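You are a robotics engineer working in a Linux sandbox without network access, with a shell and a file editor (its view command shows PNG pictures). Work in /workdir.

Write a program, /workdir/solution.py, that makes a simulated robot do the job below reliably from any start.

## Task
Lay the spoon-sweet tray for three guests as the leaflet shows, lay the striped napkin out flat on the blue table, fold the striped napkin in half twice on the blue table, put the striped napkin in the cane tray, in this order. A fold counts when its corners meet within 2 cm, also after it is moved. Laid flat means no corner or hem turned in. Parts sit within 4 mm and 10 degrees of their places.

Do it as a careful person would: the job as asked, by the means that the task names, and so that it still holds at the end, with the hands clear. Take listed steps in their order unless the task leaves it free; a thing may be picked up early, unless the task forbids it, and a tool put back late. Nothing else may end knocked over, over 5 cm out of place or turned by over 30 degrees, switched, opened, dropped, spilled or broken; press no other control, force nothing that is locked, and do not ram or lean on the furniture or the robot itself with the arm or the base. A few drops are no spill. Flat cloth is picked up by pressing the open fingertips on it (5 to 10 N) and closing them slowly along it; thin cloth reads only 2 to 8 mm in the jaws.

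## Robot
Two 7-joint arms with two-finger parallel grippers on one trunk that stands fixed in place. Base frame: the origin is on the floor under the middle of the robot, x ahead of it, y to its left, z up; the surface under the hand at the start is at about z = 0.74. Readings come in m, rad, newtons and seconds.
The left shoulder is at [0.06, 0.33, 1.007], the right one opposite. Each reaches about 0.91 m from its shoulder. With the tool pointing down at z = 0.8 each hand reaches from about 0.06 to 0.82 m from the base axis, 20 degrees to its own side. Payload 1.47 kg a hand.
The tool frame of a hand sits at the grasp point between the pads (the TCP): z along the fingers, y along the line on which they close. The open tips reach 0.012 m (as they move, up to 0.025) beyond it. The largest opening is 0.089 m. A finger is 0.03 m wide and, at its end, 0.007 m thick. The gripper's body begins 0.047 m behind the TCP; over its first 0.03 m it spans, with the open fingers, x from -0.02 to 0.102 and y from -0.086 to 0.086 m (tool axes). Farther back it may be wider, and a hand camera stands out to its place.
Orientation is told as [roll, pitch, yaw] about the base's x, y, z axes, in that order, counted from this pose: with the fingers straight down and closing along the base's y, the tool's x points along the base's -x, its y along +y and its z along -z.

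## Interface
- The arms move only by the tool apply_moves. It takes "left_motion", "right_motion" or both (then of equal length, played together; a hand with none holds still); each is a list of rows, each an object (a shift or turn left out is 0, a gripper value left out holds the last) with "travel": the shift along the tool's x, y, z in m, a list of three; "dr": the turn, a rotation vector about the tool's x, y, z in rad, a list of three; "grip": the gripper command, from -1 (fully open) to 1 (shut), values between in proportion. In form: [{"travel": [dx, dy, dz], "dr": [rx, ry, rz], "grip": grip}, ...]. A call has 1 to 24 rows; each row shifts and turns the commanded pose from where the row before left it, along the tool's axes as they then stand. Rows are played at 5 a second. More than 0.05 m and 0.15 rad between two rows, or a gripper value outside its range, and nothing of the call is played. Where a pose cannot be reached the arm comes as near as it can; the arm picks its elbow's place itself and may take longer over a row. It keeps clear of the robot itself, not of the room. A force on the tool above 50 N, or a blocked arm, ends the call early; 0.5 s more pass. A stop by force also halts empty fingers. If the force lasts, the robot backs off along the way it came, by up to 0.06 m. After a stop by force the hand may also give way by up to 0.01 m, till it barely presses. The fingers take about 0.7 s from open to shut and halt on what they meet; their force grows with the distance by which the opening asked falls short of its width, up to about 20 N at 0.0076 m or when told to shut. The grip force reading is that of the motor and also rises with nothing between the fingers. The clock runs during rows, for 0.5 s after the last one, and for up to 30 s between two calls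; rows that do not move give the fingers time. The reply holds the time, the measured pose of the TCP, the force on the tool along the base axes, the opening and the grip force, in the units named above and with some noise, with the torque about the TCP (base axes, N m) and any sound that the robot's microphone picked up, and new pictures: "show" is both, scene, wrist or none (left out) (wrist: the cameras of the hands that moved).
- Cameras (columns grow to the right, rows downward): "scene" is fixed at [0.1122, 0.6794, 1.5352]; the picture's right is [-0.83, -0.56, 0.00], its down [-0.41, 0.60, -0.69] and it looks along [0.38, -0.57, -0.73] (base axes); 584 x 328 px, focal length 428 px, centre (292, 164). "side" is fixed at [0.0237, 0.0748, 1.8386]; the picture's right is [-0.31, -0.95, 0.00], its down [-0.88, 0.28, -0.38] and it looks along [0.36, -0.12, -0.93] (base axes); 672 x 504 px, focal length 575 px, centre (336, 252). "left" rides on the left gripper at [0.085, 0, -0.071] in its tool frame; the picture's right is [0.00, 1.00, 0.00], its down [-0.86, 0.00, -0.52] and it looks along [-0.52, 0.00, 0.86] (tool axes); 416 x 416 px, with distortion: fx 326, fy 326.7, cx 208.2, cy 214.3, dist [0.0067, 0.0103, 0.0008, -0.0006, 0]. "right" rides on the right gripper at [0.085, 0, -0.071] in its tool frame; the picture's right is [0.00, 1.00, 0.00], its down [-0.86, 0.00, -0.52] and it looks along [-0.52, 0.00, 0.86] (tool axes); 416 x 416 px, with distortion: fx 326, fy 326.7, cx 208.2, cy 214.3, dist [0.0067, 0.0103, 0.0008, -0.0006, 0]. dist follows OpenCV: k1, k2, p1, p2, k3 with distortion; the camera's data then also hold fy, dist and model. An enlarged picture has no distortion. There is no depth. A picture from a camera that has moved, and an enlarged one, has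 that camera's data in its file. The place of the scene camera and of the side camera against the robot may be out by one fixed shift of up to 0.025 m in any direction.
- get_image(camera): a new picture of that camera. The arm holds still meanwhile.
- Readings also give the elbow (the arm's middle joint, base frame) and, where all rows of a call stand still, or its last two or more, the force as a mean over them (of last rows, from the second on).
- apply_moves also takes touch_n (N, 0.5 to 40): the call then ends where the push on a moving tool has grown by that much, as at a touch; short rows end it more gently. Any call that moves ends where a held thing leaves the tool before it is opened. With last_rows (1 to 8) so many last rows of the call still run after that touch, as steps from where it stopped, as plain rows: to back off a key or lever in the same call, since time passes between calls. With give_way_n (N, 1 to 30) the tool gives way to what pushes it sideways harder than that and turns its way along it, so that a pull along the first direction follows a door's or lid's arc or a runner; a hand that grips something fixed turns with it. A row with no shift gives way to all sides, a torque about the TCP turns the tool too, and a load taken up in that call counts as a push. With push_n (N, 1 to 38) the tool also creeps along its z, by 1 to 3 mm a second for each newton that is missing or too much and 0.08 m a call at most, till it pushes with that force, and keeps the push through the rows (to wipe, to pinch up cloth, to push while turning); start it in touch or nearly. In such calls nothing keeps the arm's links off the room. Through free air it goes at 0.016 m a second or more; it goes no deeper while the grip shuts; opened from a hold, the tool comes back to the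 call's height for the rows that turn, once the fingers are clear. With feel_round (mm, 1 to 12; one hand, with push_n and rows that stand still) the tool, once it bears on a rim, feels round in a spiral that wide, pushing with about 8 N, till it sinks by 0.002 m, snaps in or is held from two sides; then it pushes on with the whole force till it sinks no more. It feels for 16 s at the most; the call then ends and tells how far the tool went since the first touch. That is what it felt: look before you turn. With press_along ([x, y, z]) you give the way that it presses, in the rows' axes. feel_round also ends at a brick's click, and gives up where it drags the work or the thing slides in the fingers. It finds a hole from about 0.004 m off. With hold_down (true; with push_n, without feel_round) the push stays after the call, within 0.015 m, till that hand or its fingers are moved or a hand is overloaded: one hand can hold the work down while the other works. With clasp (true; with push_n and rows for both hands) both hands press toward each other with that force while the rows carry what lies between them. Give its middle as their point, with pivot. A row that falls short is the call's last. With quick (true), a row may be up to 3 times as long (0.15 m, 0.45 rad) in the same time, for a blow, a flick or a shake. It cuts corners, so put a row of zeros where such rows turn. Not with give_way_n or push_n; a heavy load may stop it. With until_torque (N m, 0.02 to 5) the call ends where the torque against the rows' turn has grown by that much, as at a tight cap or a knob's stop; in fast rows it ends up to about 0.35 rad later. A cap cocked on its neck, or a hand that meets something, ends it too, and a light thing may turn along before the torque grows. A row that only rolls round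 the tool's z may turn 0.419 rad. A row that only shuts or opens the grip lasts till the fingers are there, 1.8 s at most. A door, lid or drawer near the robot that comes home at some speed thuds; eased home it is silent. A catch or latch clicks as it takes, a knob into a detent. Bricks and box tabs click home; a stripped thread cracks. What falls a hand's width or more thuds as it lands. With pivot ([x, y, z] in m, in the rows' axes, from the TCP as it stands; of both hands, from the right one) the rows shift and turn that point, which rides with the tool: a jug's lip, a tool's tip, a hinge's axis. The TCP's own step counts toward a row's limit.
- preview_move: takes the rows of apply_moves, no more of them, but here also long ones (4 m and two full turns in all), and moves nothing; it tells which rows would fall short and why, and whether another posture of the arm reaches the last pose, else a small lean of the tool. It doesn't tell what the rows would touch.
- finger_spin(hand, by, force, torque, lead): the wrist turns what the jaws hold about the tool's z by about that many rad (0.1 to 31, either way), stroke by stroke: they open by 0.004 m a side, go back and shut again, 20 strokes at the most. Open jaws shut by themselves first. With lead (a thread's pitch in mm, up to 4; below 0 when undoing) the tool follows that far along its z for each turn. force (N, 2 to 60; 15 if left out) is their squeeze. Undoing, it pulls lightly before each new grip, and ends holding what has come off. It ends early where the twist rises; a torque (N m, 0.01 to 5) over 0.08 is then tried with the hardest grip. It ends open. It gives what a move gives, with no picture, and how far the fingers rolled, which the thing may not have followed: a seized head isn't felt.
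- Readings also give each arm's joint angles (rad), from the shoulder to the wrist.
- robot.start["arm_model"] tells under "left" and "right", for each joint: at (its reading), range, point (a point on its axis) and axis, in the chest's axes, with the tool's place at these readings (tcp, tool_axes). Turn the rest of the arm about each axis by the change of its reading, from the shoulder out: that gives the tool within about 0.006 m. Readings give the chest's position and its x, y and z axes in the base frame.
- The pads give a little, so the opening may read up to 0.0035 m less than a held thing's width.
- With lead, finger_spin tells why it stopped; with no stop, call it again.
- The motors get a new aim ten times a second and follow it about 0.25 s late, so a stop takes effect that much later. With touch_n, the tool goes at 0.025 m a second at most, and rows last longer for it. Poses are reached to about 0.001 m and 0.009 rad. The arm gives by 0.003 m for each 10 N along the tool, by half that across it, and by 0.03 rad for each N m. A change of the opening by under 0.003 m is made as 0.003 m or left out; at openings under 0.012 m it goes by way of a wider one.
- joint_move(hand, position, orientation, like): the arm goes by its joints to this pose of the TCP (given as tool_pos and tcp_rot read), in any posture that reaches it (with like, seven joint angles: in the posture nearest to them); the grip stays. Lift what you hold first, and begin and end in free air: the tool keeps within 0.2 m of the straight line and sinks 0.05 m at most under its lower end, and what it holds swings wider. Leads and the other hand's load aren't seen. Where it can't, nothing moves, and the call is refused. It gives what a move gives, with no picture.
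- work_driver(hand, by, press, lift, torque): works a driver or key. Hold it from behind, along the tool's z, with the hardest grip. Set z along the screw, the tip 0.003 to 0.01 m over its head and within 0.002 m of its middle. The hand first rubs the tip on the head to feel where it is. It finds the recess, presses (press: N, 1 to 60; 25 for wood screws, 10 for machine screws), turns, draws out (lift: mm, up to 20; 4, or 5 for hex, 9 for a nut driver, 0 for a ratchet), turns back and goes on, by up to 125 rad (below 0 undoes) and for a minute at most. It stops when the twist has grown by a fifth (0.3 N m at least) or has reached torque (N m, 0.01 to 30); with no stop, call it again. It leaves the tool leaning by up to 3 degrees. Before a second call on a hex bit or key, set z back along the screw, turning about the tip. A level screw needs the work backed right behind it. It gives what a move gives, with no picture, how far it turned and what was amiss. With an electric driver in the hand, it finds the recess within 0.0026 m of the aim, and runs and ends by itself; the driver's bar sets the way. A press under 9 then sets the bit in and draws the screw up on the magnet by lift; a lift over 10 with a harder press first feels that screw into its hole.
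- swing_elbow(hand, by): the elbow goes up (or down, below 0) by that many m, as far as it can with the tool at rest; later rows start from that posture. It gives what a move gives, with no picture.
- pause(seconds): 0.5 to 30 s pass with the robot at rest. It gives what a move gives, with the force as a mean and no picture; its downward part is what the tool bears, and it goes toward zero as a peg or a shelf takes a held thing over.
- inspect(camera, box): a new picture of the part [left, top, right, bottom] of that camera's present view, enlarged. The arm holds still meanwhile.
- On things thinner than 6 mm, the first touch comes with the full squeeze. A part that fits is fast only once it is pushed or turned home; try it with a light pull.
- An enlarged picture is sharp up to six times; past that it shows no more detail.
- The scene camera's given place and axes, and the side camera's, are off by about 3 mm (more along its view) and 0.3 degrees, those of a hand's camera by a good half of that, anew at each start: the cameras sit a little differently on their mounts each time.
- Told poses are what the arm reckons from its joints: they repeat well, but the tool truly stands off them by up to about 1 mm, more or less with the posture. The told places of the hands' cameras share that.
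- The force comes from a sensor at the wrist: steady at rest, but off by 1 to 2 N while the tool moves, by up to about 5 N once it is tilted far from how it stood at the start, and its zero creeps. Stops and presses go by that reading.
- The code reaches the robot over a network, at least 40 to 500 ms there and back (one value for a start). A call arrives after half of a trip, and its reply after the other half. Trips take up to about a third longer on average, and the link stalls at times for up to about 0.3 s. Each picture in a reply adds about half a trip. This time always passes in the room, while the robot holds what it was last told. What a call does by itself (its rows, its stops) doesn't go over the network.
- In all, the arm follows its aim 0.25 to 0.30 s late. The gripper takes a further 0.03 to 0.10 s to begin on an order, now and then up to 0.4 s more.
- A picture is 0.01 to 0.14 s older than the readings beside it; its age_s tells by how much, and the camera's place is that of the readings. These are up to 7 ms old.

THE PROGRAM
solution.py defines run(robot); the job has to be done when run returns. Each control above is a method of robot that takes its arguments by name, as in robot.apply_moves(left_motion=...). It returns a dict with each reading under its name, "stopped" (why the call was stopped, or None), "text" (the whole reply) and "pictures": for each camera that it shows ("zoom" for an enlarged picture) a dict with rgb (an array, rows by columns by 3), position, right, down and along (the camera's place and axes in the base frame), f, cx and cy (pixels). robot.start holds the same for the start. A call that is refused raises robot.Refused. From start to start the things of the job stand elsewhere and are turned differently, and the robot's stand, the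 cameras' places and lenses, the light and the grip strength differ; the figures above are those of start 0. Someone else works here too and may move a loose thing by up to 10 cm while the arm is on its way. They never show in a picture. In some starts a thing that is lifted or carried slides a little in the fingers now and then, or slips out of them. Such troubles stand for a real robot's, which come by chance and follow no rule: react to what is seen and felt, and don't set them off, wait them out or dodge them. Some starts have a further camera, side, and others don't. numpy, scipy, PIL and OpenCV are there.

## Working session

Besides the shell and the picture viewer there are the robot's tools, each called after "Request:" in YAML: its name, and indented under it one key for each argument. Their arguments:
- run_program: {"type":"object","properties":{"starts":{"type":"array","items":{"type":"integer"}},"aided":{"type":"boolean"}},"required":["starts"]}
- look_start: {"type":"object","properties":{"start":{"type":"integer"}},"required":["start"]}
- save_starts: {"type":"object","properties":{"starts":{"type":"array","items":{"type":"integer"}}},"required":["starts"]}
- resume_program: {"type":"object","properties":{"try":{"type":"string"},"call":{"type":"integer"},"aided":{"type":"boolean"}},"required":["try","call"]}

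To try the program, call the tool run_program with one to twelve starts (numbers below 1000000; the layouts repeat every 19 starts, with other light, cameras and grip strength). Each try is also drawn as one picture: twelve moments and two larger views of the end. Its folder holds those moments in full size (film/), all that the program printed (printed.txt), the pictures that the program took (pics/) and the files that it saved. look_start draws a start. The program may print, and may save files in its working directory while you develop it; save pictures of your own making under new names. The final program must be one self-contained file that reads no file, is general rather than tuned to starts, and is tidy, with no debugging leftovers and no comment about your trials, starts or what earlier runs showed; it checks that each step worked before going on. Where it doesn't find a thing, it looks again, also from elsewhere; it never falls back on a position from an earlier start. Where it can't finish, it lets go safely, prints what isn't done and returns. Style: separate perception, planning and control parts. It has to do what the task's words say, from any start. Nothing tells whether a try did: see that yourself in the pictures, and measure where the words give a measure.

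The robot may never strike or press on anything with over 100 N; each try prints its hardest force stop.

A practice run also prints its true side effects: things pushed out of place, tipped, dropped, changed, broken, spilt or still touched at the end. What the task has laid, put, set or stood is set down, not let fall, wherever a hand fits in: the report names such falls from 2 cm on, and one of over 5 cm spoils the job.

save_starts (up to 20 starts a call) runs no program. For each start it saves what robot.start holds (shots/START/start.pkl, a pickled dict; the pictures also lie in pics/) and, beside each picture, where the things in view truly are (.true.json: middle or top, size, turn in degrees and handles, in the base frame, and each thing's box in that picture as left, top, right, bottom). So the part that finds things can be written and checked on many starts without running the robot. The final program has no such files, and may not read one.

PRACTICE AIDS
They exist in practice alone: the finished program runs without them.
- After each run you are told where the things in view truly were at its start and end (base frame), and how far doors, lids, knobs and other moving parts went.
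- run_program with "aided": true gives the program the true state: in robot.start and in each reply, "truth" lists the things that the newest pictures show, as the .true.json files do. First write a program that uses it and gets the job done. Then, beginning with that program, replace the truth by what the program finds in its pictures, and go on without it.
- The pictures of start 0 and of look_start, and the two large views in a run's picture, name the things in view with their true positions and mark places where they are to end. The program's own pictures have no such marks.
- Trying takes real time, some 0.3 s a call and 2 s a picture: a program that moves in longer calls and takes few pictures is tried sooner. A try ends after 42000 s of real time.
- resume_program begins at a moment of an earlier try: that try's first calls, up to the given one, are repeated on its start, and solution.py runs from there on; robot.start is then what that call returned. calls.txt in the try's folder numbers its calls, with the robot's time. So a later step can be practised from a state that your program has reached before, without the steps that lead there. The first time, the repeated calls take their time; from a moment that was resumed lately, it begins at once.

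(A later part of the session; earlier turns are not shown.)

```bash
cd /workdir/dev; cat p2_perception.py
```

```text
# ======================================================================================
# Perception
# ======================================================================================

BRIGHTNESS = np.array([1.0, 1.0, 1.0]) / 3
WARMTH = np.array([1.0, 0.0, -1.0])
TABLE_TINT = np.array([-0.27, 0.0, 0.03])


class View:
    """A hand camera's picture in log colours, with the table's colour as zero.
    `tint` stands in for that colour where the picture shows too little of the table."""

    def __init__(self, picture, hand, tool, opening, mount, tint=TABLE_TINT):
        self.picture, self.hand, self.tool = picture, hand, tool
        self.remount(mount)
        rgb = np.log(picture["rgb"].astype(np.float32) + 8)
        self.clear = np.ones(rgb.shape[:2], np.uint8)
        for side in (-1, 1):
            self.hide(tool.p + finger_corners(opening, side) @ tool.R.T)
        teal = rgb[..., 1] - rgb[..., 0]
        blue = (teal > 0.08) & (rgb[..., 2] - rgb[..., 0] > -0.08) & (self.clear > 0)
        if blue.sum() > 2000:
            table = np.median(rgb[blue & (teal > np.percentile(teal[blue], 75) - 0.08)], 0)
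        else:
            table = np.median(rgb[..., 1]) + tint
        self.colour, self.tint = (rgb - table).astype(np.float32), table - table[1]

    def remount(self, mount):
        """Corrects the told camera place by a shift and a turn in the camera's own axes."""
        told = np.array([self.picture[axis] for axis in ("right", "down", "along")]).T
        self.eye = np.array(self.picture["position"]) + told @ mount[:3]
        self.axes = told @ rotation(mount[3:])

    def project(self, points):
        """Pixel columns and rows of points; far outside the picture for points behind the camera."""
        p = self.picture
        local = (np.asarray(points, float) - self.eye) @ self.axes
        depth = np.maximum(local[..., 2], 1e-3)
        x, y = local[..., 0] / depth, local[..., 1] / depth
        k1, k2, p1, p2, _ = p.get("dist", np.zeros(5))
        r2 = np.minimum(x * x + y * y, 1.5)
        gain = 1 + k1 * r2 + k2 * r2 * r2
        x, y = x * gain + 2 * p1 * x * y + p2 * (r2 + 2 * x * x), y * gain + p1 * (r2 + 2 * y * y) + 2 * p2 * x * y
        uv = np.stack([p["cx"] + p["f"] * x, p["cy"] + p.get("fy", p["f"]) * y], -1) - 0.5
        return np.where(local[..., 2:] > 1e-3, np.clip(uv, -5000, 5000), -5000)

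    def hide(self, corners):
        """Marks the part of the picture that a body with these corners covers."""
        corners = corners[(corners - self.eye) @ self.axes[:, 2] > 0.01]
        if len(corners) > 2:
            cv2.fillConvexPoly(self.clear, cv2.convexHull(self.project(corners).round().astype(np.int32)), 0)

    def without(self, things):
        """The same view with all that these things cover hidden."""
        view = copy.copy(self)
        view.clear = self.clear.copy()
        for thing in things:
            view.hide(thing.corners(0.002))
        return view

    def sees(self, points):
        """The share of these points that is in sight."""
        return self.sample(np.reshape(points, (1, -1, 3)))[1].mean()

    def sample(self, points):
        """Colours at a two-dimensional array of points, and where they are in sight."""
        uv = self.project(points).astype(np.float32)
        colour = cv2.remap(self.colour, uv, None, cv2.INTER_LINEAR, borderMode=cv2.BORDER_REPLICATE)
        return colour, cv2.remap(self.clear, uv, None, cv2.INTER_NEAREST) > 0


def finger_corners(opening, side):
    tip = tip_length(opening)
    return np.array([[x, side * (opening / 2 + y), tip - z] for x in (-0.017, 0.017)
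                     for y, z in ((-0.001, -0.002), (0.009, -0.002), (-0.001, 0.045), (0.03, 0.045))])


@dataclass
class Edge:
    """A level edge of a thing, in the thing's frame. `contrast` weighs the colours so that they rise outward.
    An edge that tops a `wall` is sharp only where that wall faces away from the camera."""
    points: np.ndarray
    normals: np.ndarray
    contrast: np.ndarray
    height: float
    wall: bool = False


def rings(circles, contrast, height, count=32):
    normals = heading(np.arange(count) * 2 * np.pi / count).T
    return Edge(np.vstack([np.array([x, y]) + r * normals for x, y, r in circles]),
                np.tile(normals, (len(circles), 1)), np.array(contrast), height)


def frames(centres, half, contrast, height, spacing, wall=False):
    points, normals = [], []
    for centre, axis, side in itertools.product(centres, (0, 1), (-1, 1)):
        normal = side * np.eye(2)[axis]
        count = max(2, round(2 * half[1 - axis] / spacing))
        for along in np.linspace(-1, 1, count + 2)[1:-1] * half[1 - axis]:
            points.append(np.array(centre) + normal * half[axis] + np.eye(2)[1 - axis] * along)
            normals.append(normal)
    return Edge(np.array(points), np.array(normals), np.array(contrast), height, wall)


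@dataclass
class Kind:
    """What one kind of thing looks like, and the room it takes: a box with rounded corners."""
    name: str
    half: tuple
    radius: float
    height: float
    warmth: tuple = (0.0, 0.0)
    least_match: float = 0.5
    period: float = 0.0
    edges: list = field(default_factory=list)


@dataclass(eq=False)
class Thing:
    kind: Kind
    xy: np.ndarray
    yaw: float = 0.0
    lift: float = 0.0
    score: float = 0.0

    def outward(self, points):
        """Points of the thing's frame in the base frame."""
        return self.xy + np.asarray(points) @ turn2(self.yaw).T

    def inward(self, points):
        return (np.asarray(points)[..., :2] - self.xy) @ turn2(self.yaw)

    def gap(self, points):
        """Level distance of points from the thing; below zero inside it."""
        over = np.abs(self.inward(points)) - self.kind.half
        return np.linalg.norm(np.maximum(over, 0), axis=-1) + np.minimum(over.max(-1), 0) - self.kind.radius

    def corners(self, margin=0.0):
        around = heading(np.arange(0.5, 12) * np.pi / 6).T
        outline = self.outward(np.sign(around) * self.kind.half + around * (self.kind.radius + margin))
        return np.vstack([lifted(outline, self.lift + h) for h in (0.0, self.kind.height + margin)])


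CORK_TOP, POCKET_FLOOR, RACK_TOP = 0.016, 0.008, 0.042
POCKETS = {"jar": [(0.1, 0.0359)],
           "glass": [(x, 0.0359) for x in (0.025, -0.04, -0.105)],
           "dish": [(x, -0.0341) for x in (0.025, -0.04, -0.105)]}
POCKET_RADIUS = {"jar": 0.0258, "glass": 0.0211, "dish": 0.0191}
SLOTS = [(-0.024, 0.0), (0.0, 0.0), (0.024, 0.0)]
RACK_AT = np.array([0.0991, -0.0357])
LIGHTER, COOLER = np.array([0.5, 0.5, 0.0]), np.array([-0.7, 0.0, 0.7])

TRAY = Kind("serving tray", (0.145, 0.075), 0.0, 0.022, (0.5, 3.0), 0.3, 2 * np.pi,
            [rings([(*xy, POCKET_RADIUS[name]) for name in POCKETS for xy in POCKETS[name]], LIGHTER, CORK_TOP, count=20),
             frames([(0, 0)], (0.1446, 0.0747), (-0.4, 0.0, 1.0), 0.0208, 0.008, wall=True),
             frames([RACK_AT], (0.0357, 0.0107), (0.0, -1.0, 0.15), RACK_TOP - 0.0004, 0.004),
             frames(RACK_AT + SLOTS, (0.0051, 0.0025), LIGHTER, RACK_TOP, 0.003)])
JAR = Kind("jar", (0, 0), 0.0245, 0.068, (0.7, 3.0), 0.3, 0.0, [rings([(0, 0, 0.0225)], (-0.9, 0.0, 0.1), 0.0675)])
GLASS = Kind("glass", (0, 0), 0.024, 0.075, (-0.25, 0.4), 0.2, 0.0,
             [rings([(0, 0, 0.0218)], -LIGHTER, 0.075), rings([(0, 0, 0.0239)], LIGHTER, 0.075)])
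DISH = Kind("dish", (0, 0), 0.029, 0.032, (0.22, 0.95), 0.4, 0.0, [rings([(0, 0, 0.0263)], (-0.9, -0.3, 0.5), 0.0313)])
BLOCK = Kind("fork block", (0.042, 0.022), 0.0, 0.034, (0.6, 3.0), 0.35, np.pi,
             [frames([(0, 0)], (0.042, 0.022), COOLER, 0.0074, 0.003)])
BASKET = Kind("cane tray", (0.095, 0.095), 0.0, 0.022, (0.35, 3.0), 0.5, np.pi / 2,
              [frames([(0, 0)], (0.095, 0.095), COOLER, 0.022, 0.008, wall=True)])
LEAFLET = Kind("leaflet", (0.1, 0.21), 0.0, 0.0, (0.25, 3.0), 0.25, 2 * np.pi,
               [Edge(np.array([(-0.1, y) for y in np.linspace(-0.205, 0.205, 60)]), np.tile((-1.0, 0.0), (60, 1)),
                     np.array([-0.2, -0.4, -0.4]), 0.002)])
RACK = Kind("rack", (0.036, 0.0105), 0.0, RACK_TOP, period=np.pi,
            edges=[frames([(0, 0)], (0.0357, 0.0107), (0.0, -1.0, 0.15), RACK_TOP - 0.0004, 0.004),
                   frames(SLOTS, (0.0051, 0.0025), LIGHTER, RACK_TOP, 0.003)])
POCKET = {name: Kind("pocket", (0, 0), radius, CORK_TOP, edges=[rings([(0, 0, radius)], LIGHTER, CORK_TOP)])
          for name, radius in POCKET_RADIUS.items()}
FORK = Kind("fork", (0.0, 0.004), 0.0055, 0.104)
FORK_FOOT_IN_BLOCK, FORK_FOOT_IN_RACK, TINES_REACH = 0.008, 0.016, 0.0036
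PART_COUNTS = ((JAR, 1), (DISH, 3), (GLASS, 3))


class Grid:
    """Square cells over a part of the table; rows run along x."""

    def __init__(self, low, high, cell):
        self.low, self.cell = np.array(low, float), cell
        self.shape = tuple(np.ceil((np.array(high) - low) / cell).astype(int))
        self.xy = self.low + np.moveaxis(np.indices(self.shape), 0, -1) * cell

    @staticmethod
    def around(xy, reach, cell):
        return Grid(np.array(xy) - reach, np.array(xy) + reach, cell)

    def read(self, layer, points):
        index = np.clip(np.round((np.asarray(points)[..., :2] - self.low) / self.cell).astype(int), 0, np.array(self.shape) - 1)
        return layer[index[..., 0], index[..., 1]]


def edge_field(views, grid, edge):
    """The direction of an edge's colour step at each cell, as the mean over the views that see the cell."""
    total, count = np.zeros(grid.shape + (2,), np.float32), np.zeros(grid.shape, np.float32)
    for view in views:
        colour, seen = view.sample(lifted(grid.xy, edge.height))
        shade = (colour @ edge.contrast).astype(np.float32)
        step = np.stack([cv2.Sobel(shade, -1, 0, 1), cv2.Sobel(shade, -1, 1, 0)], -1) / 4
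        seen = cv2.erode(seen.astype(np.uint8), None)
        total += step * (seen / np.sqrt((step ** 2).sum(-1) + 0.12 ** 2))[..., None]
        count += seen
    return total / np.maximum(count, 1)[..., None]


def colour_field(views, grid, height, test):
    """At each cell, the share of the views seeing it in which its colour passes a test."""
    total, count = np.zeros(grid.shape, np.float32), np.zeros(grid.shape, np.float32)
    for view in views:
        colour, seen = view.sample(lifted(grid.xy, height))
        total += seen * test(colour)
        count += seen
    return total / np.maximum(count, 1)


def gather(layer, offsets, weights, cell):
    """At each cell, the weighted mean of a layer at these offsets from it."""
    cells = np.round(offsets / cell).astype(int)
    middle = np.abs(cells).max()
    kernel = np.zeros((2 * middle + 1,) * 2, np.float32)
    np.add.at(kernel, tuple(cells.T + middle), weights / len(cells))
    return cv2.filter2D(layer, -1, kernel, borderType=cv2.BORDER_CONSTANT)


def find(views, kind, grid, table, count=1, yaws=None, taken=()):
    """The places on the table, best first, where a kind's edges and colour match and no `taken` thing stands."""
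    edges = kind.edges[:2]
    if yaws is None:
        yaws = np.arange(0, max(kind.period, 1e-6), 1.5 * grid.cell / (np.hypot(*kind.half) + kind.radius))
    fields = [edge_field(views, grid, edge) for edge in edges]
    top = colour_field(views, grid, kind.height, lambda c: (c @ WARMTH > kind.warmth[0]) & (c @ WARMTH < kind.warmth[1]))
    spots = np.mgrid[-1:1:7j, -1:1:7j].reshape(2, -1).T * (0.7 * np.array(kind.half) + 0.55 * kind.radius)
    best, best_yaw = np.zeros(grid.shape), np.zeros(grid.shape)
    for yaw in yaws:
        turn = turn2(yaw)
        score = sum(gather(steps[..., axis], edge.points @ turn.T, edge.normals @ turn[axis], grid.cell)
                    for edge, steps in zip(edges, fields) for axis in (0, 1)) / len(edges)
        score *= gather(top, spots @ turn.T, 1.0, grid.cell)
        best_yaw[score > best] = yaw
        best = np.maximum(best, score)
    if table:
        best[table.gap(grid.xy) > 0.005] = 0
    found = []
    while len(found) < count:
        for thing in (*taken, *found[-1:]):
            best[thing.gap(grid.xy) < 0.7 * (min(kind.half) + kind.radius)] = 0
        cell = np.unravel_index(best.argmax(), grid.shape)
        if best[cell] < kind.least_match:
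            break
        found.append(fit(views, Thing(kind, grid.xy[cell], best_yaw[cell])))
        found[-1].match = best[cell]
    return found


def sight_edges(view, thing, reach):
    """Looks for the thing's edges within reach of where they should be.
    Gives the model's points, normals and heights, the rays on which they were found, and how many are in sight."""
    offsets = np.linspace(-reach, reach, 33)
    pixel = dist(view.eye, lifted(thing.xy, thing.lift + thing.kind.height)) / view.picture["f"]
    blur = max(0.6 * pixel / (offsets[1] - offsets[0]), 0.7)
    columns, in_sight = [], 0
    for edge in thing.kind.edges:
        points, normals = thing.outward(edge.points), edge.normals @ turn2(thing.yaw).T
        line = lifted(points[:, None] + offsets[:, None] * normals[:, None], thing.lift + edge.height)
        colour, seen = view.sample(line)
        seen = seen.all(1) & ~(edge.wall & (((view.eye[:2] - points) * normals).sum(1) > 0))
        step = ndimage.gaussian_filter1d(colour @ edge.contrast, blur, axis=1, order=1, mode="nearest")
        peak, rows = step.argmax(1), np.arange(len(points))
        good = seen & (peak > 0) & (peak < len(offsets) - 1) & (step[rows, peak] * blur > 0.015)
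        rays = (line[rows, peak] - view.eye) @ view.axes
        columns.append([a[good] for a in (edge.points, edge.normals, np.full(len(points), edge.height), rays)])
        in_sight += seen.sum()
    return [np.concatenate(parts) for parts in zip(*columns)], in_sight


def misfit(view, sighting, thing):
    """How far the sighted edges lie outside the thing's, in pixels."""
    points, normals, heights, rays = sighting
    rays = rays @ view.axes.T
    rays = rays * ((TABLE_Z + thing.lift + heights - view.eye[2]) / rays[:, 2])[:, None]
    off = ((thing.inward(view.eye + rays) - points) * normals).sum(1)
    return off * view.picture["f"] / np.linalg.norm(rays, axis=1)


FREE, UNTURNED = (20, 20, 2), (300, 300, 1000)
MOUNT_TRUST = (400, 400, 400, 200, 200, 200)


def fit(views, guess, reaches=(0.006, 0.003, 0.002), trust=FREE, mount=None):
    """Moves a thing onto its edges in the views; its score is the share of the edge points in sight that agree.
    `trust` weighs the guess's x, y and yaw. With `mount`, the camera's correction is fitted too, in place."""
    def placed(x):
        return Thing(guess.kind, guess.xy + x[:2], guess.yaw + x[2] * (guess.kind.period > 0), guess.lift)

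    def residuals(x):
        if mount is not None:
            mount[:] = x[3:]
            for view in views:
                view.remount(mount)
        return np.concatenate([misfit(view, s, placed(x)) for view, (s, _) in zip(views, sightings)] + [x * prior])

    x = np.concatenate([np.zeros(3), [] if mount is None else mount])
    prior = np.array(trust + MOUNT_TRUST)[:len(x)]
    for reach in reaches:
        sightings = [sight_edges(view, placed(x), reach) for view in views]
        x = optimize.least_squares(residuals, x, loss="cauchy", f_scale=max(0.6, 200 * reach), x_scale=1 / prior).x
    thing = placed(x)
    agreeing = (np.abs(residuals(x)[:-len(x)]) < 1.5).sum()
    thing.score = agreeing / max(sum(n for _, n in sightings), min(40, 0.4 * sum(len(e.points) for e in guess.kind.edges)))
    return thing


def fork_foot(view, foot):
    """Where the foot of a held fork is in the tool's frame, from the streak that its tines make against the table.
    None if there is no such streak, or anything else behind it."""
    grid = Grid((-0.012, -0.008), (0.014, 0.008), 0.0002)
    colour, _ = view.sample(view.tool.p + np.dstack([grid.xy, np.full(grid.shape, foot[2])]) @ view.tool.R.T)
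    odd = ndimage.gaussian_filter(np.linalg.norm(colour - np.median(colour, 1, keepdims=True), axis=-1), 1.5)
    ridge, behind = odd[:, 20:-20].max(1), max(odd[:, :12].max(), odd[:, -12:].max(), odd[-10:].max())
    if behind > 0.17 or ridge[:10].max() < behind + 0.03:
        return None
    faint = np.flatnonzero(ridge > max(behind + 0.02, 0.08))[-1]
    end = np.flatnonzero(ridge > 0.5 * ridge[max(faint - 15, 0):faint + 1].max())[-1]
    return np.array([grid.xy[end, 0, 0] - TINES_REACH, grid.xy[0, odd[max(end - 15, 0):end + 1].sum(0).argmax(), 1], foot[2]])


def box_round(points):
    """The smallest rectangle round points of the table."""
    centre, size, angle = cv2.minAreaRect(points.astype(np.float32))
    return Thing(Kind("box", np.array(size) / 2, 0.0, 0.0), np.array(centre), np.radians(angle))


def is_table(colour):
    return (np.abs(colour @ WARMTH) < 0.22) & (np.abs(colour @ [-0.5, 1.0, -0.5]) < 0.12)


def find_table(views, grid):
    """The table top, as the box around the largest patch of its colour."""
    blue = ndimage.binary_opening(colour_field(views, grid, 0.0, is_table) > 0.7, iterations=3)
    labels, _ = ndimage.label(blue)
    return box_round(grid.xy[labels == np.argmax(np.bincount(labels[blue]))])


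class Scene:
    """What is known about the things on the table."""
    AREA, BACK = ((0.12, -0.74), (1.0, 0.82)), ((0.55, -0.45), (1.2, 0.6))

    def __init__(self):
        self.table = self.tray = self.block = self.basket = self.leaflet = self.napkin = None
        self.loose, self.seated = [], []
        self.forks_in_block, self.forks_in_rack = list(SLOTS), []

    def seat(self, kind, place):
        return Thing(kind, self.tray.outward(place), self.tray.yaw, POCKET_FLOOR)

    def rack(self):
        return Thing(RACK, self.tray.outward(RACK_AT), self.tray.yaw)

    def block_fork(self, slot):
        return Thing(FORK, self.block.outward(slot), self.block.yaw, FORK_FOOT_IN_BLOCK)

    def rack_fork(self, slot):
        return Thing(FORK, self.tray.outward(RACK_AT + slot), self.tray.yaw, FORK_FOOT_IN_RACK)

    def standing(self):
        """The things that stand on the table itself."""
        return [thing for thing in (self.tray, self.basket, self.leaflet, self.block, *self.loose) if thing]

    def upright(self):
        """The parts that can hide something of the tray or the fork block."""
        return (self.loose + [self.seat(*seat) for seat in self.seated]
                + [self.block_fork(slot) for slot in self.forks_in_block if self.block]
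                + [self.rack_fork(slot) for slot in self.forks_in_rack])

    def solids(self):
        """All that a hand has to keep clear of."""
        solids = self.upright() + [thing for thing in (self.tray, self.block, self.basket) if thing]
        if self.tray:
            solids.append(self.rack())
        if self.leaflet:
            solids += [Thing(Kind("leaflet", (0.1 - 0.015 * step, 0.215), 0.0, 0.046 * (step + 1)),
                             self.leaflet.outward((0.015 * step, 0)), self.leaflet.yaw) for step in range(6)]
        return solids

    def survey(self, views):
        """Finds all things anew in views from high up. Tells whether nothing is missing."""
        def best(kind, cell, count=1, yaws=None):
            return find(views, kind, Grid(*self.AREA, cell), self.table, count, yaws, self.standing())

        self.table = find_table(views, Grid(*self.AREA, 0.004))
        known, self.loose = (self.tray, self.basket, self.leaflet, self.block), []
        self.tray = self.block = self.basket = self.leaflet = None
        near = None if known[0] is None else known[0].yaw + np.arange(-1, 1, 0.03)
        self.tray = (best(TRAY, 0.003, yaws=near) or known[:1])[0]
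        self.basket = (best(BASKET, 0.003) or known[1:2])[0]
        self.leaflet = (find(views, LEAFLET, Grid(*self.BACK, 0.004), None, 1, np.arange(-0.8, 0.8, 0.025), self.standing())
                        or known[2:3])[0]
        near = None if known[3] is None else known[3].yaw + np.arange(-1.5, 1.5, 0.06)
        self.block = (best(BLOCK, 0.002, yaws=near) or known[3:])[0]
        for kind, count in PART_COUNTS:
            self.loose += best(kind, 0.0015, count - sum(seat[0] is kind for seat in self.seated))
        cloth = Cloth(views, Grid(*self.AREA, 0.002), self)
        self.napkin = cloth.centre if cloth.found else self.napkin
        return all((self.tray, self.basket, self.block, cloth.found)) and len(self.loose) + len(self.seated) == 7

    def refresh(self, view, thing, held=(), least_shift=0.0):
        """Brings a thing up to date from a close view, also if it was moved. Tells whether it was found.
        From a view that is too poor for fine work, shifts under `least_shift` are not believed."""
        views = [view.without([other for other in (*self.upright(), *held) if other is not thing])]
        found = fit(views, thing, (0.009, 0.004, 0.002))
        if found.score < 0.7:
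            yaws = thing.yaw + np.arange(-0.8, 0.8, 0.03) if thing.kind.period else None
            grid = Grid.around(thing.xy, 0.15 + np.hypot(*thing.kind.half), 0.003 if thing.kind.half[0] > 0.05 else 0.0015)
            others = [other for other in self.standing() if other is not thing]
            found = max([found, *find(views, thing.kind, grid, self.table, 1, yaws, others)], key=lambda t: t.score)
        note('   refresh', thing.kind.name, found.xy, found.xy - thing.xy, found.yaw - thing.yaw, found.score)
        thing.score = found.score
        if found.score >= 0.5 and dist(found.xy, thing.xy) >= least_shift:
            thing.xy, thing.yaw = found.xy, found.yaw
        return found.score >= 0.5

    def align_tray(self, view, landmark, held):
        """Shifts the tray by what a view shows of one of its pockets or its rack. Tells whether that was seen."""
        found = fit([view.without([*self.upright(), held])], landmark, (0.006, 0.003, 0.0015), UNTURNED)
        note('   align', (found.xy - landmark.xy) * 1000, found.score)
        if found.score >= 0.65:
            self.tray.xy = self.tray.xy + found.xy - landmark.xy
        return found.score >= 0.65
```

```bash
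cd /workdir/dev; cat p3_planning.py p5_tray.py
```

```text
# ======================================================================================
# Planning
# ======================================================================================

PARKED = {"left": Pose([0.25, 0.62, 1.10], 4.1), "right": Pose([0.25, -0.62, 1.10], 2.2)}
SURVEY_SPOTS = {"left": [(0.38, 0.32), (0.38, 0.08), (0.62, 0.08), (0.84, 0.14), (0.62, 0.32), (0.62, 0.55), (0.38, 0.55)],
                "right": [(0.38, -0.45), (0.62, -0.45), (0.62, -0.18), (0.38, -0.18)]}
TILTS = (0.0, -0.2, 0.2, -0.4, 0.4, -0.55)
TILT_COST = 5.0


@dataclass
class Grip:
    """How a kind is held: its width, the room left on each side before and after, and how high the fingertips are."""
    width: float
    room_before: float
    room_after: float
    tips_at: float

    def opening(self, room):
        return self.width + 2 * room

    def holds(self, opening):
        return abs(opening - self.width + 0.0015) < 0.004


GRIPS = {"jar": Grip(0.049, 0.008, 0.004, 0.032), "glass": Grip(0.0475, 0.008, 0.004, 0.047),
         "dish": Grip(0.058, 0.007, 0.003, 0.018), "fork": Grip(0.0105, 0.01, 0.007, 0.072)}


def hand_points(opening):
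    """Points on the outside of fingers, gripper, camera and wrist, in the tool's frame."""
    tip = tip_length(opening)
    points = [(x, side * min(opening / 2 + out, 0.086), tip - back) for side in (-1, 1) for x in (-0.015, 0, 0.015)
              for out, back in ((0, 0), (0.007, 0), (0.013, 0.01), (0.013, 0.025), (0.014, 0.04),
                                (0.022, 0.052), (0.034, 0.064), (0.048, 0.078))]
    points += [(x, y, -0.047) for x in (-0.022, 0, 0.022) for y in np.linspace(-0.05, 0.05, 5)]
    points += [(x, y, z) for x, z in ((-0.046, -0.07), (0.068, -0.06), (0.09, -0.052), (0.103, -0.075))
               for y in (-0.018, 0, 0.018)]
    points += [(*(0.055 * heading(angle)), z) for angle in np.arange(8) * np.pi / 4 for z in (-0.11, -0.17, -0.24)]
    return np.array(points)


def clearance(poses, body, solids):
    """For each pose, the least distance from points that ride with the tool to the solids."""
    points = np.array([pose.p + body @ pose.R.T for pose in poses])
    least = np.full(len(poses), 1.0)
    for solid in solids:
        if solid.gap(np.array([pose.xy for pose in poses])).min() > 0.2:
            continue
        gap, over = solid.gap(points), points[..., 2] - TABLE_Z - solid.lift - solid.kind.height
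        apart = np.hypot(np.maximum(gap, 0), np.maximum(over, 0)) + np.minimum(np.maximum(gap, over), 0)
        least = np.minimum(least, apart.min(1))
    return least


def apart_from(solids, thing):
    """The solids without the thing itself, what it stands on, and the forks in its row."""
    return [solid for solid in solids if solid.gap(thing.xy) > (0.05 if solid.kind is thing.kind is FORK else 0)]


def room_alone(hand, pose):
    """The margin of a pose that one hand takes while the other is parked."""
    margin = reach_margin(hand, pose)
    return min(margin, arms_apart({**PARKED, hand: pose})) if margin > 0 and SIDE[hand] * pose.p[1] < 0 else margin


def grasp_pose(thing, yaw, tilt):
    grip = GRIPS[thing.kind.name]
    rise = (tip_length(grip.width) if abs(tilt) < 0.3 or grip.tips_at < 0.02 else 0.018) * np.cos(tilt)
    rise += 0.015 * abs(np.sin(tilt)) * (grip.tips_at < 0.02)
    return Pose(lifted(thing.xy, thing.lift + grip.tips_at + rise), yaw, heading(yaw) * tilt)


def best_grasp(hand, thing, tilt, room, solids):
    """The cheapest way to have the open jaws around a thing, and its cost."""
    yaws = thing.yaw + np.arange(0, 2 * np.pi, np.pi if thing.kind is FORK else np.pi / 36)
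    poses = [grasp_pose(thing, yaw, tilt) for yaw in yaws]
    reach = np.array([min(room_alone(hand, pose), room_alone(hand, pose.moved(up=0.11))) for pose in poses])
    clear = clearance(poses, hand_points(GRIPS[thing.kind.name].opening(room)), apart_from(solids, thing))
    twist = np.array([abs(arm_posture(hand, pose)[2] - np.pi) for pose in poses])
    in_row = [solid.xy - thing.xy for solid in solids if solid.kind is thing.kind is FORK and dist(solid.xy, thing.xy) < 0.06]
    hidden = np.array([any(offset @ heading(yaw) < -0.01 for offset in in_row) for yaw in yaws])
    cost = (2e4 * np.maximum(0.015 - clear, 0) ** 2 + 50 * (clear < 0.001) + 40 * np.maximum(0.03 - reach, 0)
            + 1000 * (reach < 0) + 0.1 * twist + TILT_COST * abs(tilt) + 2 * hidden)
    return poses[cost.argmin()], cost.min()


@dataclass
class Transfer:
    hand: str
    tilt: float
    pick: Pose
    place: Pose
    cost: float


def plan_transfer(part, goal, solids, hands=HANDS):
    """Chooses the hand, its tilt, and how it stands at a part and at the part's goal."""
    grip, plans = GRIPS[part.kind.name], []
    for tilt in TILTS:
        if plans and min(plan.cost for plan in plans) < 2 * TILT_COST * abs(tilt):
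            continue
        for hand in hands:
            pick, pick_cost = best_grasp(hand, part, tilt, grip.room_before, solids)
            place, place_cost = best_grasp(hand, goal, tilt, grip.room_after, apart_from(solids, part))
            plans.append(Transfer(hand, tilt, pick, place, pick_cost + place_cost + 0.3 * (hand == "right")))
    return min(plans, key=lambda plan: plan.cost)


def plan_route(hand, start, goal, body, solids, margin=0.02):
    """Poses that lead up, across and down, no higher than the things in between ask for."""
    goal = wound(hand, goal)
    count = int(max(dist(start.xy, goal.xy) / 0.02, abs(goal.yaw - start.yaw) / 0.2)) + 2
    line = [start.mix(goal, t) for t in np.linspace(0, 1, count)]
    nearest = min(0.26, *(dist(pose.xy, SHOULDER[hand][:2]) for pose in (start, goal)))
    for i, pose in enumerate(line):
        out = pose.xy - SHOULDER[hand][:2]
        line[i] = pose.moved(unit(out) * max(nearest - np.linalg.norm(out), 0))
    height = min(start.height, goal.height)
    while height < 0.36 and clearance([pose.at_height(height) for pose in line], body, solids).min() < margin:
        height += 0.01
    first, last = max(start.height, height), max(goal.height, height)
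    across = [line[i].at_height(first + (last - first) * i / (count - 1)) for i in (*range(0, count - 1, 6), count - 1)]
    return across + [goal]


def bare_spot(near, radius, scene):
    """The nearest place on the table with nothing within a radius."""
    spots = near + patch(*[np.arange(-0.4, 0.4, 0.01)] * 2)
    room = np.min([-scene.table.gap(spots), np.linalg.norm(spots - scene.napkin, axis=1) - 0.14,
                   *(solid.gap(spots) for solid in scene.solids())], 0)
    return spots[(np.linalg.norm(spots - near, axis=1) + 100 * np.maximum(radius - room, 0)).argmin()]


def survey_pose(hand, spot, slant):
    out = spot - SHOULDER[hand][:2]
    return viewing_pose(lifted(spot, 0), 0.47, bearing(out) + np.pi, slant - 2 * max(np.linalg.norm(out) - 0.62, 0), 0.08)


def calibration_poses(hand, tray, solids):
    """Upright poses over the tray, at two heights and turned both ways."""
    out = tray.xy - SHOULDER[hand][:2]
    for radius, low in itertools.product(np.arange(np.clip(np.linalg.norm(out), 0.31, 0.68), 0.3, -0.01), (0.11, 0.15, 0.19)):
        spot = SHOULDER[hand][:2] + unit(out) * radius
        poses = [Pose(lifted(spot, low + rise), bearing(out) + turn * np.pi)
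                 for turn, rise in ((0.5, 0.13), (0.5, 0.0), (1.0, 0.0), (1.5, 0.0), (1.5, 0.13))]
        if (min(reach_margin(hand, pose) for pose in poses) > 0.01
                and clearance(poses, hand_points(MAX_OPENING), solids).min() > 0.015):
            break
    return poses



HOVER = 0.095
SPIRAL = sorted(patch(np.arange(-3, 4) * 0.0015, np.arange(-1, 2) * 0.0016), key=lambda step: np.hypot(step[0], 0.9 * step[1]))
PROBES = SPIRAL[:5] + SPIRAL[:9] + SPIRAL[:13]


@dataclass
class Hold:
    """A part in the jaws: where its foot and its outline are in the tool's frame."""
    part: Thing
    plan: Transfer
    grasp: Pose
    foot: np.ndarray
    outline: np.ndarray


class TrayLayer:
    """Sets the jar, the glasses, the dishes and the forks into the serving tray."""

    def __init__(self, bench):
        self.bench, self.arms, self.scene = bench, bench.arms, bench.scene

    def lay(self):
        for kind in (JAR, GLASS, DISH):
            for place in POCKETS[kind.name]:
                persist(f"a {kind.name} is not in its pocket", self.seat_part, kind, place)
        for slot in self.fork_order():
            persist("a fork is not in the rack", self.stand_fork, slot)

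    def fork_order(self):
        """The rack's slots, beginning farthest from the camera, so that no fork hides the next slot."""
        scene = self.scene
        plan = plan_transfer(scene.block_fork(SLOTS[1]), scene.rack_fork(SLOTS[1]), scene.solids())
        return sorted(SLOTS, key=lambda slot: -scene.rack_fork(slot).xy @ heading(plan.place.yaw))

    def seat_part(self, kind, place):
        scene = self.scene
        parts = [part for part in scene.loose if part.kind is kind]
        if not parts:
            self.bench.survey()
            raise Setback("it is not to be seen")
        part = min(parts, key=lambda part: (part.lift == 0, dist(part.xy, scene.tray.xy)))
        hold = self.pick(part, lambda: part, lambda: scene.seat(kind, place))
        scene.loose.remove(part)
        self.put(hold, lambda: scene.seat(kind, place))
        found = scene.seat(kind, place)
        seen = scene.refresh(self.bench.look(hold.plan.hand), found)
        note('SEATED', kind.name, (found.xy - scene.seat(kind, place).xy) * 1000, seen)
        if seen and (dist(found.xy, scene.seat(kind, place).xy) > 0.004 or kind is DISH and found.score < 0.65):
            scene.loose.append(found)
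            raise Setback("it does not sit in it")
        scene.seated.append((kind, place))

    def stand_fork(self, slot):
        scene = self.scene
        if not scene.forks_in_block:
            raise Trouble("a fork is not in the rack: none is left in the block")
        source = min(scene.forks_in_block, key=lambda slot: (slot == SLOTS[1], scene.block_fork(slot).xy[0]))
        hold = self.pick(scene.block, lambda: scene.block_fork(source), lambda: scene.rack_fork(slot))
        scene.forks_in_block.remove(source)
        self.put(hold, lambda: scene.rack_fork(slot))
        scene.forks_in_rack.append(slot)
        note('RACKED', self.bench.look(hold.plan.hand).hand)

    def hover_over(self, mark, part, goal):
        """Plans a part's transfer and brings the open hand over it, again if a close look shows things moved."""
        bench, scene = self.bench, self.scene
        grip = GRIPS[part().kind.name]
        for _ in range(4):
            plan = plan_transfer(part(), goal(), scene.solids())
            note('PLAN', part().kind.name, plan)
            planned = [thing.xy for thing in scene.standing()]
            bench.take_turn(plan.hand)
            bench.calibrate(plan.hand, scene.tray)
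            bench.travel(plan.hand, plan.pick.moved(up=HOVER), grip.opening(grip.room_before))
            view = bench.look(plan.hand)
            if not scene.refresh(view, mark):
                bench.survey()
                raise Setback("it is not where it was")
            for thing in scene.loose:
                if thing is not mark and dist(thing.xy, mark.xy) < 0.15 and view.sees(thing.corners()) > 0.8:
                    scene.refresh(view, thing)
            if max(dist(xy, thing.xy) for xy, thing in zip(planned, scene.standing())) < 0.012:
                return plan
        raise Setback("it is never found where it was last seen")

    def pick(self, mark, part, goal):
        """Grips a part, whose place follows from the `mark`; `part` and `goal` tell where they are now."""
        arms, plan = self.arms, self.hover_over(mark, part, goal)
        part, hand = part(), plan.hand
        grip = GRIPS[part.kind.name]
        yaw = plan.pick.yaw + (wrap(part.yaw - plan.pick.yaw, np.pi) if part.kind is FORK else 0)
        grasp = grasp_pose(part, yaw, plan.tilt)
        above = grasp.moved(up=part.kind.height - grip.tips_at + 0.006)
        arms.go(hand, above)
        arms.settle(hand, above, tolerance=0.001)
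        if arms.go(hand, grasp, touch_n=8) != "done":
            arms.go(hand, grasp.moved(up=HOVER))
            raise Setback("the fingers met something")
        arms.settle(hand, grasp)
        arms.set_opening([hand], max(grip.width - 0.009, 0), rows=5)
        if not grip.holds(arms.opening(hand)):
            self.let_go(hand, grip.opening(grip.room_before))
            raise Setback("the jaws missed it")
        grasp = arms.pose(hand)
        return Hold(part, plan, grasp, (lifted(part.xy, part.lift) - grasp.p) @ grasp.R * [1, 0, 1],
                    (part.corners() - grasp.p) @ grasp.R)

    def let_go(self, hand, opening):
        arms = self.arms
        arms.set_opening([hand], opening, rows=4)
        arms.go(hand, arms.pose(hand).moved(up=0.04), speed=0.08)
        arms.go(hand, arms.pose(hand).moved(up=HOVER - 0.04))

    def in_hand(self, hold):
        """The held part as it stands now."""
        pose = self.arms.pose(hold.plan.hand)
        foot = pose.p + pose.R @ hold.foot
        return Thing(hold.part.kind, foot[:2], pose.yaw, foot[2] - TABLE_Z)

    def check_hold(self, hold):
        """Gives up a part that has left the jaws, and sets one back that has slid far in them."""
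        hand = hold.plan.hand
        if not GRIPS[hold.part.kind.name].holds(self.arms.opening(hand)):
            self.arms.rest()
            if self.arms.squeeze(hand) > 4:
                self.put_back(hold)
            self.bench.survey()
            raise Setback("it slipped in the fingers")

    def held_over(self, hold, goal, height, offset=(0.0, 0.0)):
        """The pose that holds a part's foot at a height over its goal, offset along the tool's level axes."""
        yaw = hold.plan.place.yaw + (wrap(goal.yaw - hold.plan.place.yaw, np.pi) if goal.kind is FORK else 0)
        pose = Pose([0, 0, 0], yaw, heading(yaw) * hold.plan.tilt)
        return pose.at(lifted(goal.xy + turn2(yaw) @ offset, height) - pose.R @ hold.foot)

    def sight_tines(self, hold):
        """Holds a fork over the bare table to see where its foot is, since it turns easily between the pads."""
        hand, pose = hold.plan.hand, self.arms.pose(hold.plan.hand)
        sight = pose.R @ (hold.foot - CAMERA_AT)
        to_table = pose.R @ hold.foot - 0.13 * sight / sight[2]
        spot = bare_spot(pose.xy + to_table[:2], 0.06, self.scene)
        for ahead in (0.0, 0.025, -0.025):
            self.bench.travel(hand, pose.at(lifted(spot + (ahead, 0.0), 0) - to_table), load=hold.outline)
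            self.check_hold(hold)
            foot = fork_foot(self.bench.look(hand), hold.foot)
            if foot is not None:
                hold.foot = foot * (1, 0.4, 1)
                break
        note('TINES', hold.foot * 1000)

    def aim(self, hold, goal, rim):
        """Holds a part over its goal as a close look shows it; looks from higher up if the tray is not there."""
        bench, scene, hand = self.bench, self.scene, hold.plan.hand
        if hold.part.kind is FORK:
            self.sight_tines(hold)
        for rise in (0.13, 0.2, None):
            bench.travel(hand, self.held_over(hold, goal(), rim + 0.06), load=hold.outline)
            self.check_hold(hold)
            landmark = scene.rack() if goal().kind is FORK else Thing(POCKET[goal().kind.name], goal().xy)
            if scene.align_tray(bench.look(hand), landmark, self.in_hand(hold)) or not rise:
                return
            bench.travel(hand, self.held_over(hold, goal(), rim + rise), load=hold.outline)
            scene.refresh(bench.look(hand), scene.tray, [self.in_hand(hold)], least_shift=0.008)

    def probe(self, hold, start, lowest):
        """Lowers a part from a pose until it touches. Gives its foot's height then, or None without a touch."""
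        arms, hand = self.arms, hold.plan.hand
        touched = arms.go(hand, start, touch_n=5) != "done"
        if not touched:
            arms.settle(hand, start, hold.foot)
            down = lowest - self.in_hand(hold).lift
            touched = arms.go(hand, arms.pose(hand).moved(up=down), speed=0.007, touch_n=3) != "done"
        return self.in_hand(hold).lift if touched else None

    def put(self, hold, goal):
        """Carries a part to its goal and lowers it, at places round about while it meets the rim.
        A part may have slid in the jaws, so a step between two touches tells the floor as well as its height does."""
        arms, hand, grip = self.arms, hold.plan.hand, GRIPS[hold.part.kind.name]
        rim, floor = RACK_TOP if hold.part.kind is FORK else CORK_TOP, goal().lift
        arms.go(hand, arms.pose(hand).moved(up=0.045), speed=0.08)
        self.check_hold(hold)
        offsets, touches, clear = list(PROBES), [], rim + 0.012
        for count in range(len(PROBES)):
            offset = offsets.pop(0)
            if not touches or not offset.any() and (hold.part.kind is FORK or count == 5):
                self.aim(hold, goal, rim)
            depth = self.probe(hold, self.held_over(hold, goal(), clear, offset), floor - 0.005)
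            note('DOWN', hold.part.kind.name, count, offset * 1000, depth or 0.0)
            self.check_hold(hold)
            if depth is None or depth > rim + 0.018:
                arms.go(hand, arms.pose(hand).moved(up=0.03), speed=0.05)
                offsets, touches = list(PROBES), []
                continue
            if depth < 0.4 * rim + 0.6 * floor or any((rim - floor) / 2 < other - depth < rim - floor + 0.003 for other, _ in touches):
                return self.let_go(hand, grip.opening(grip.room_after))
            if hold.part.kind is FORK and len(touches) > 1 and all(abs(other - depth) < 0.0015 for other, _ in touches[:2]):
                hold.foot[2], depth, touches = hold.foot[2] + depth - rim, rim, [(rim, offset)]
            lower = [spot for other, spot in touches if depth - other > (rim - floor) / 2]
            offsets = lower[:1] + offsets
            touches = [(depth, offset)] + ([] if lower else touches)
            clear = depth + 0.004 + (rim - floor) * (depth < floor + 0.018)
            arms.go(hand, arms.pose(hand).moved(up=clear - depth), speed=0.05)
        self.put_back(hold)
        self.bench.survey()
        raise Setback("it does not go in")

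    def put_back(self, hold):
        """Sets a part down where it was taken from."""
        part, hand, grip = hold.part, hold.plan.hand, GRIPS[hold.part.kind.name]
        self.arms.go(hand, self.arms.pose(hand).moved(up=0.04), speed=0.08)
        self.bench.travel(hand, hold.grasp.moved(up=0.06), load=hold.outline + (0, 0, 0.04))
        self.probe(hold, hold.grasp.moved(up=0.035), part.lift - 0.005)
        self.let_go(hand, grip.opening(grip.room_after))
        if part.kind is FORK:
            self.scene.forks_in_block.insert(0, min(SLOTS, key=lambda slot: dist(self.scene.block.outward(slot), part.xy)))
```

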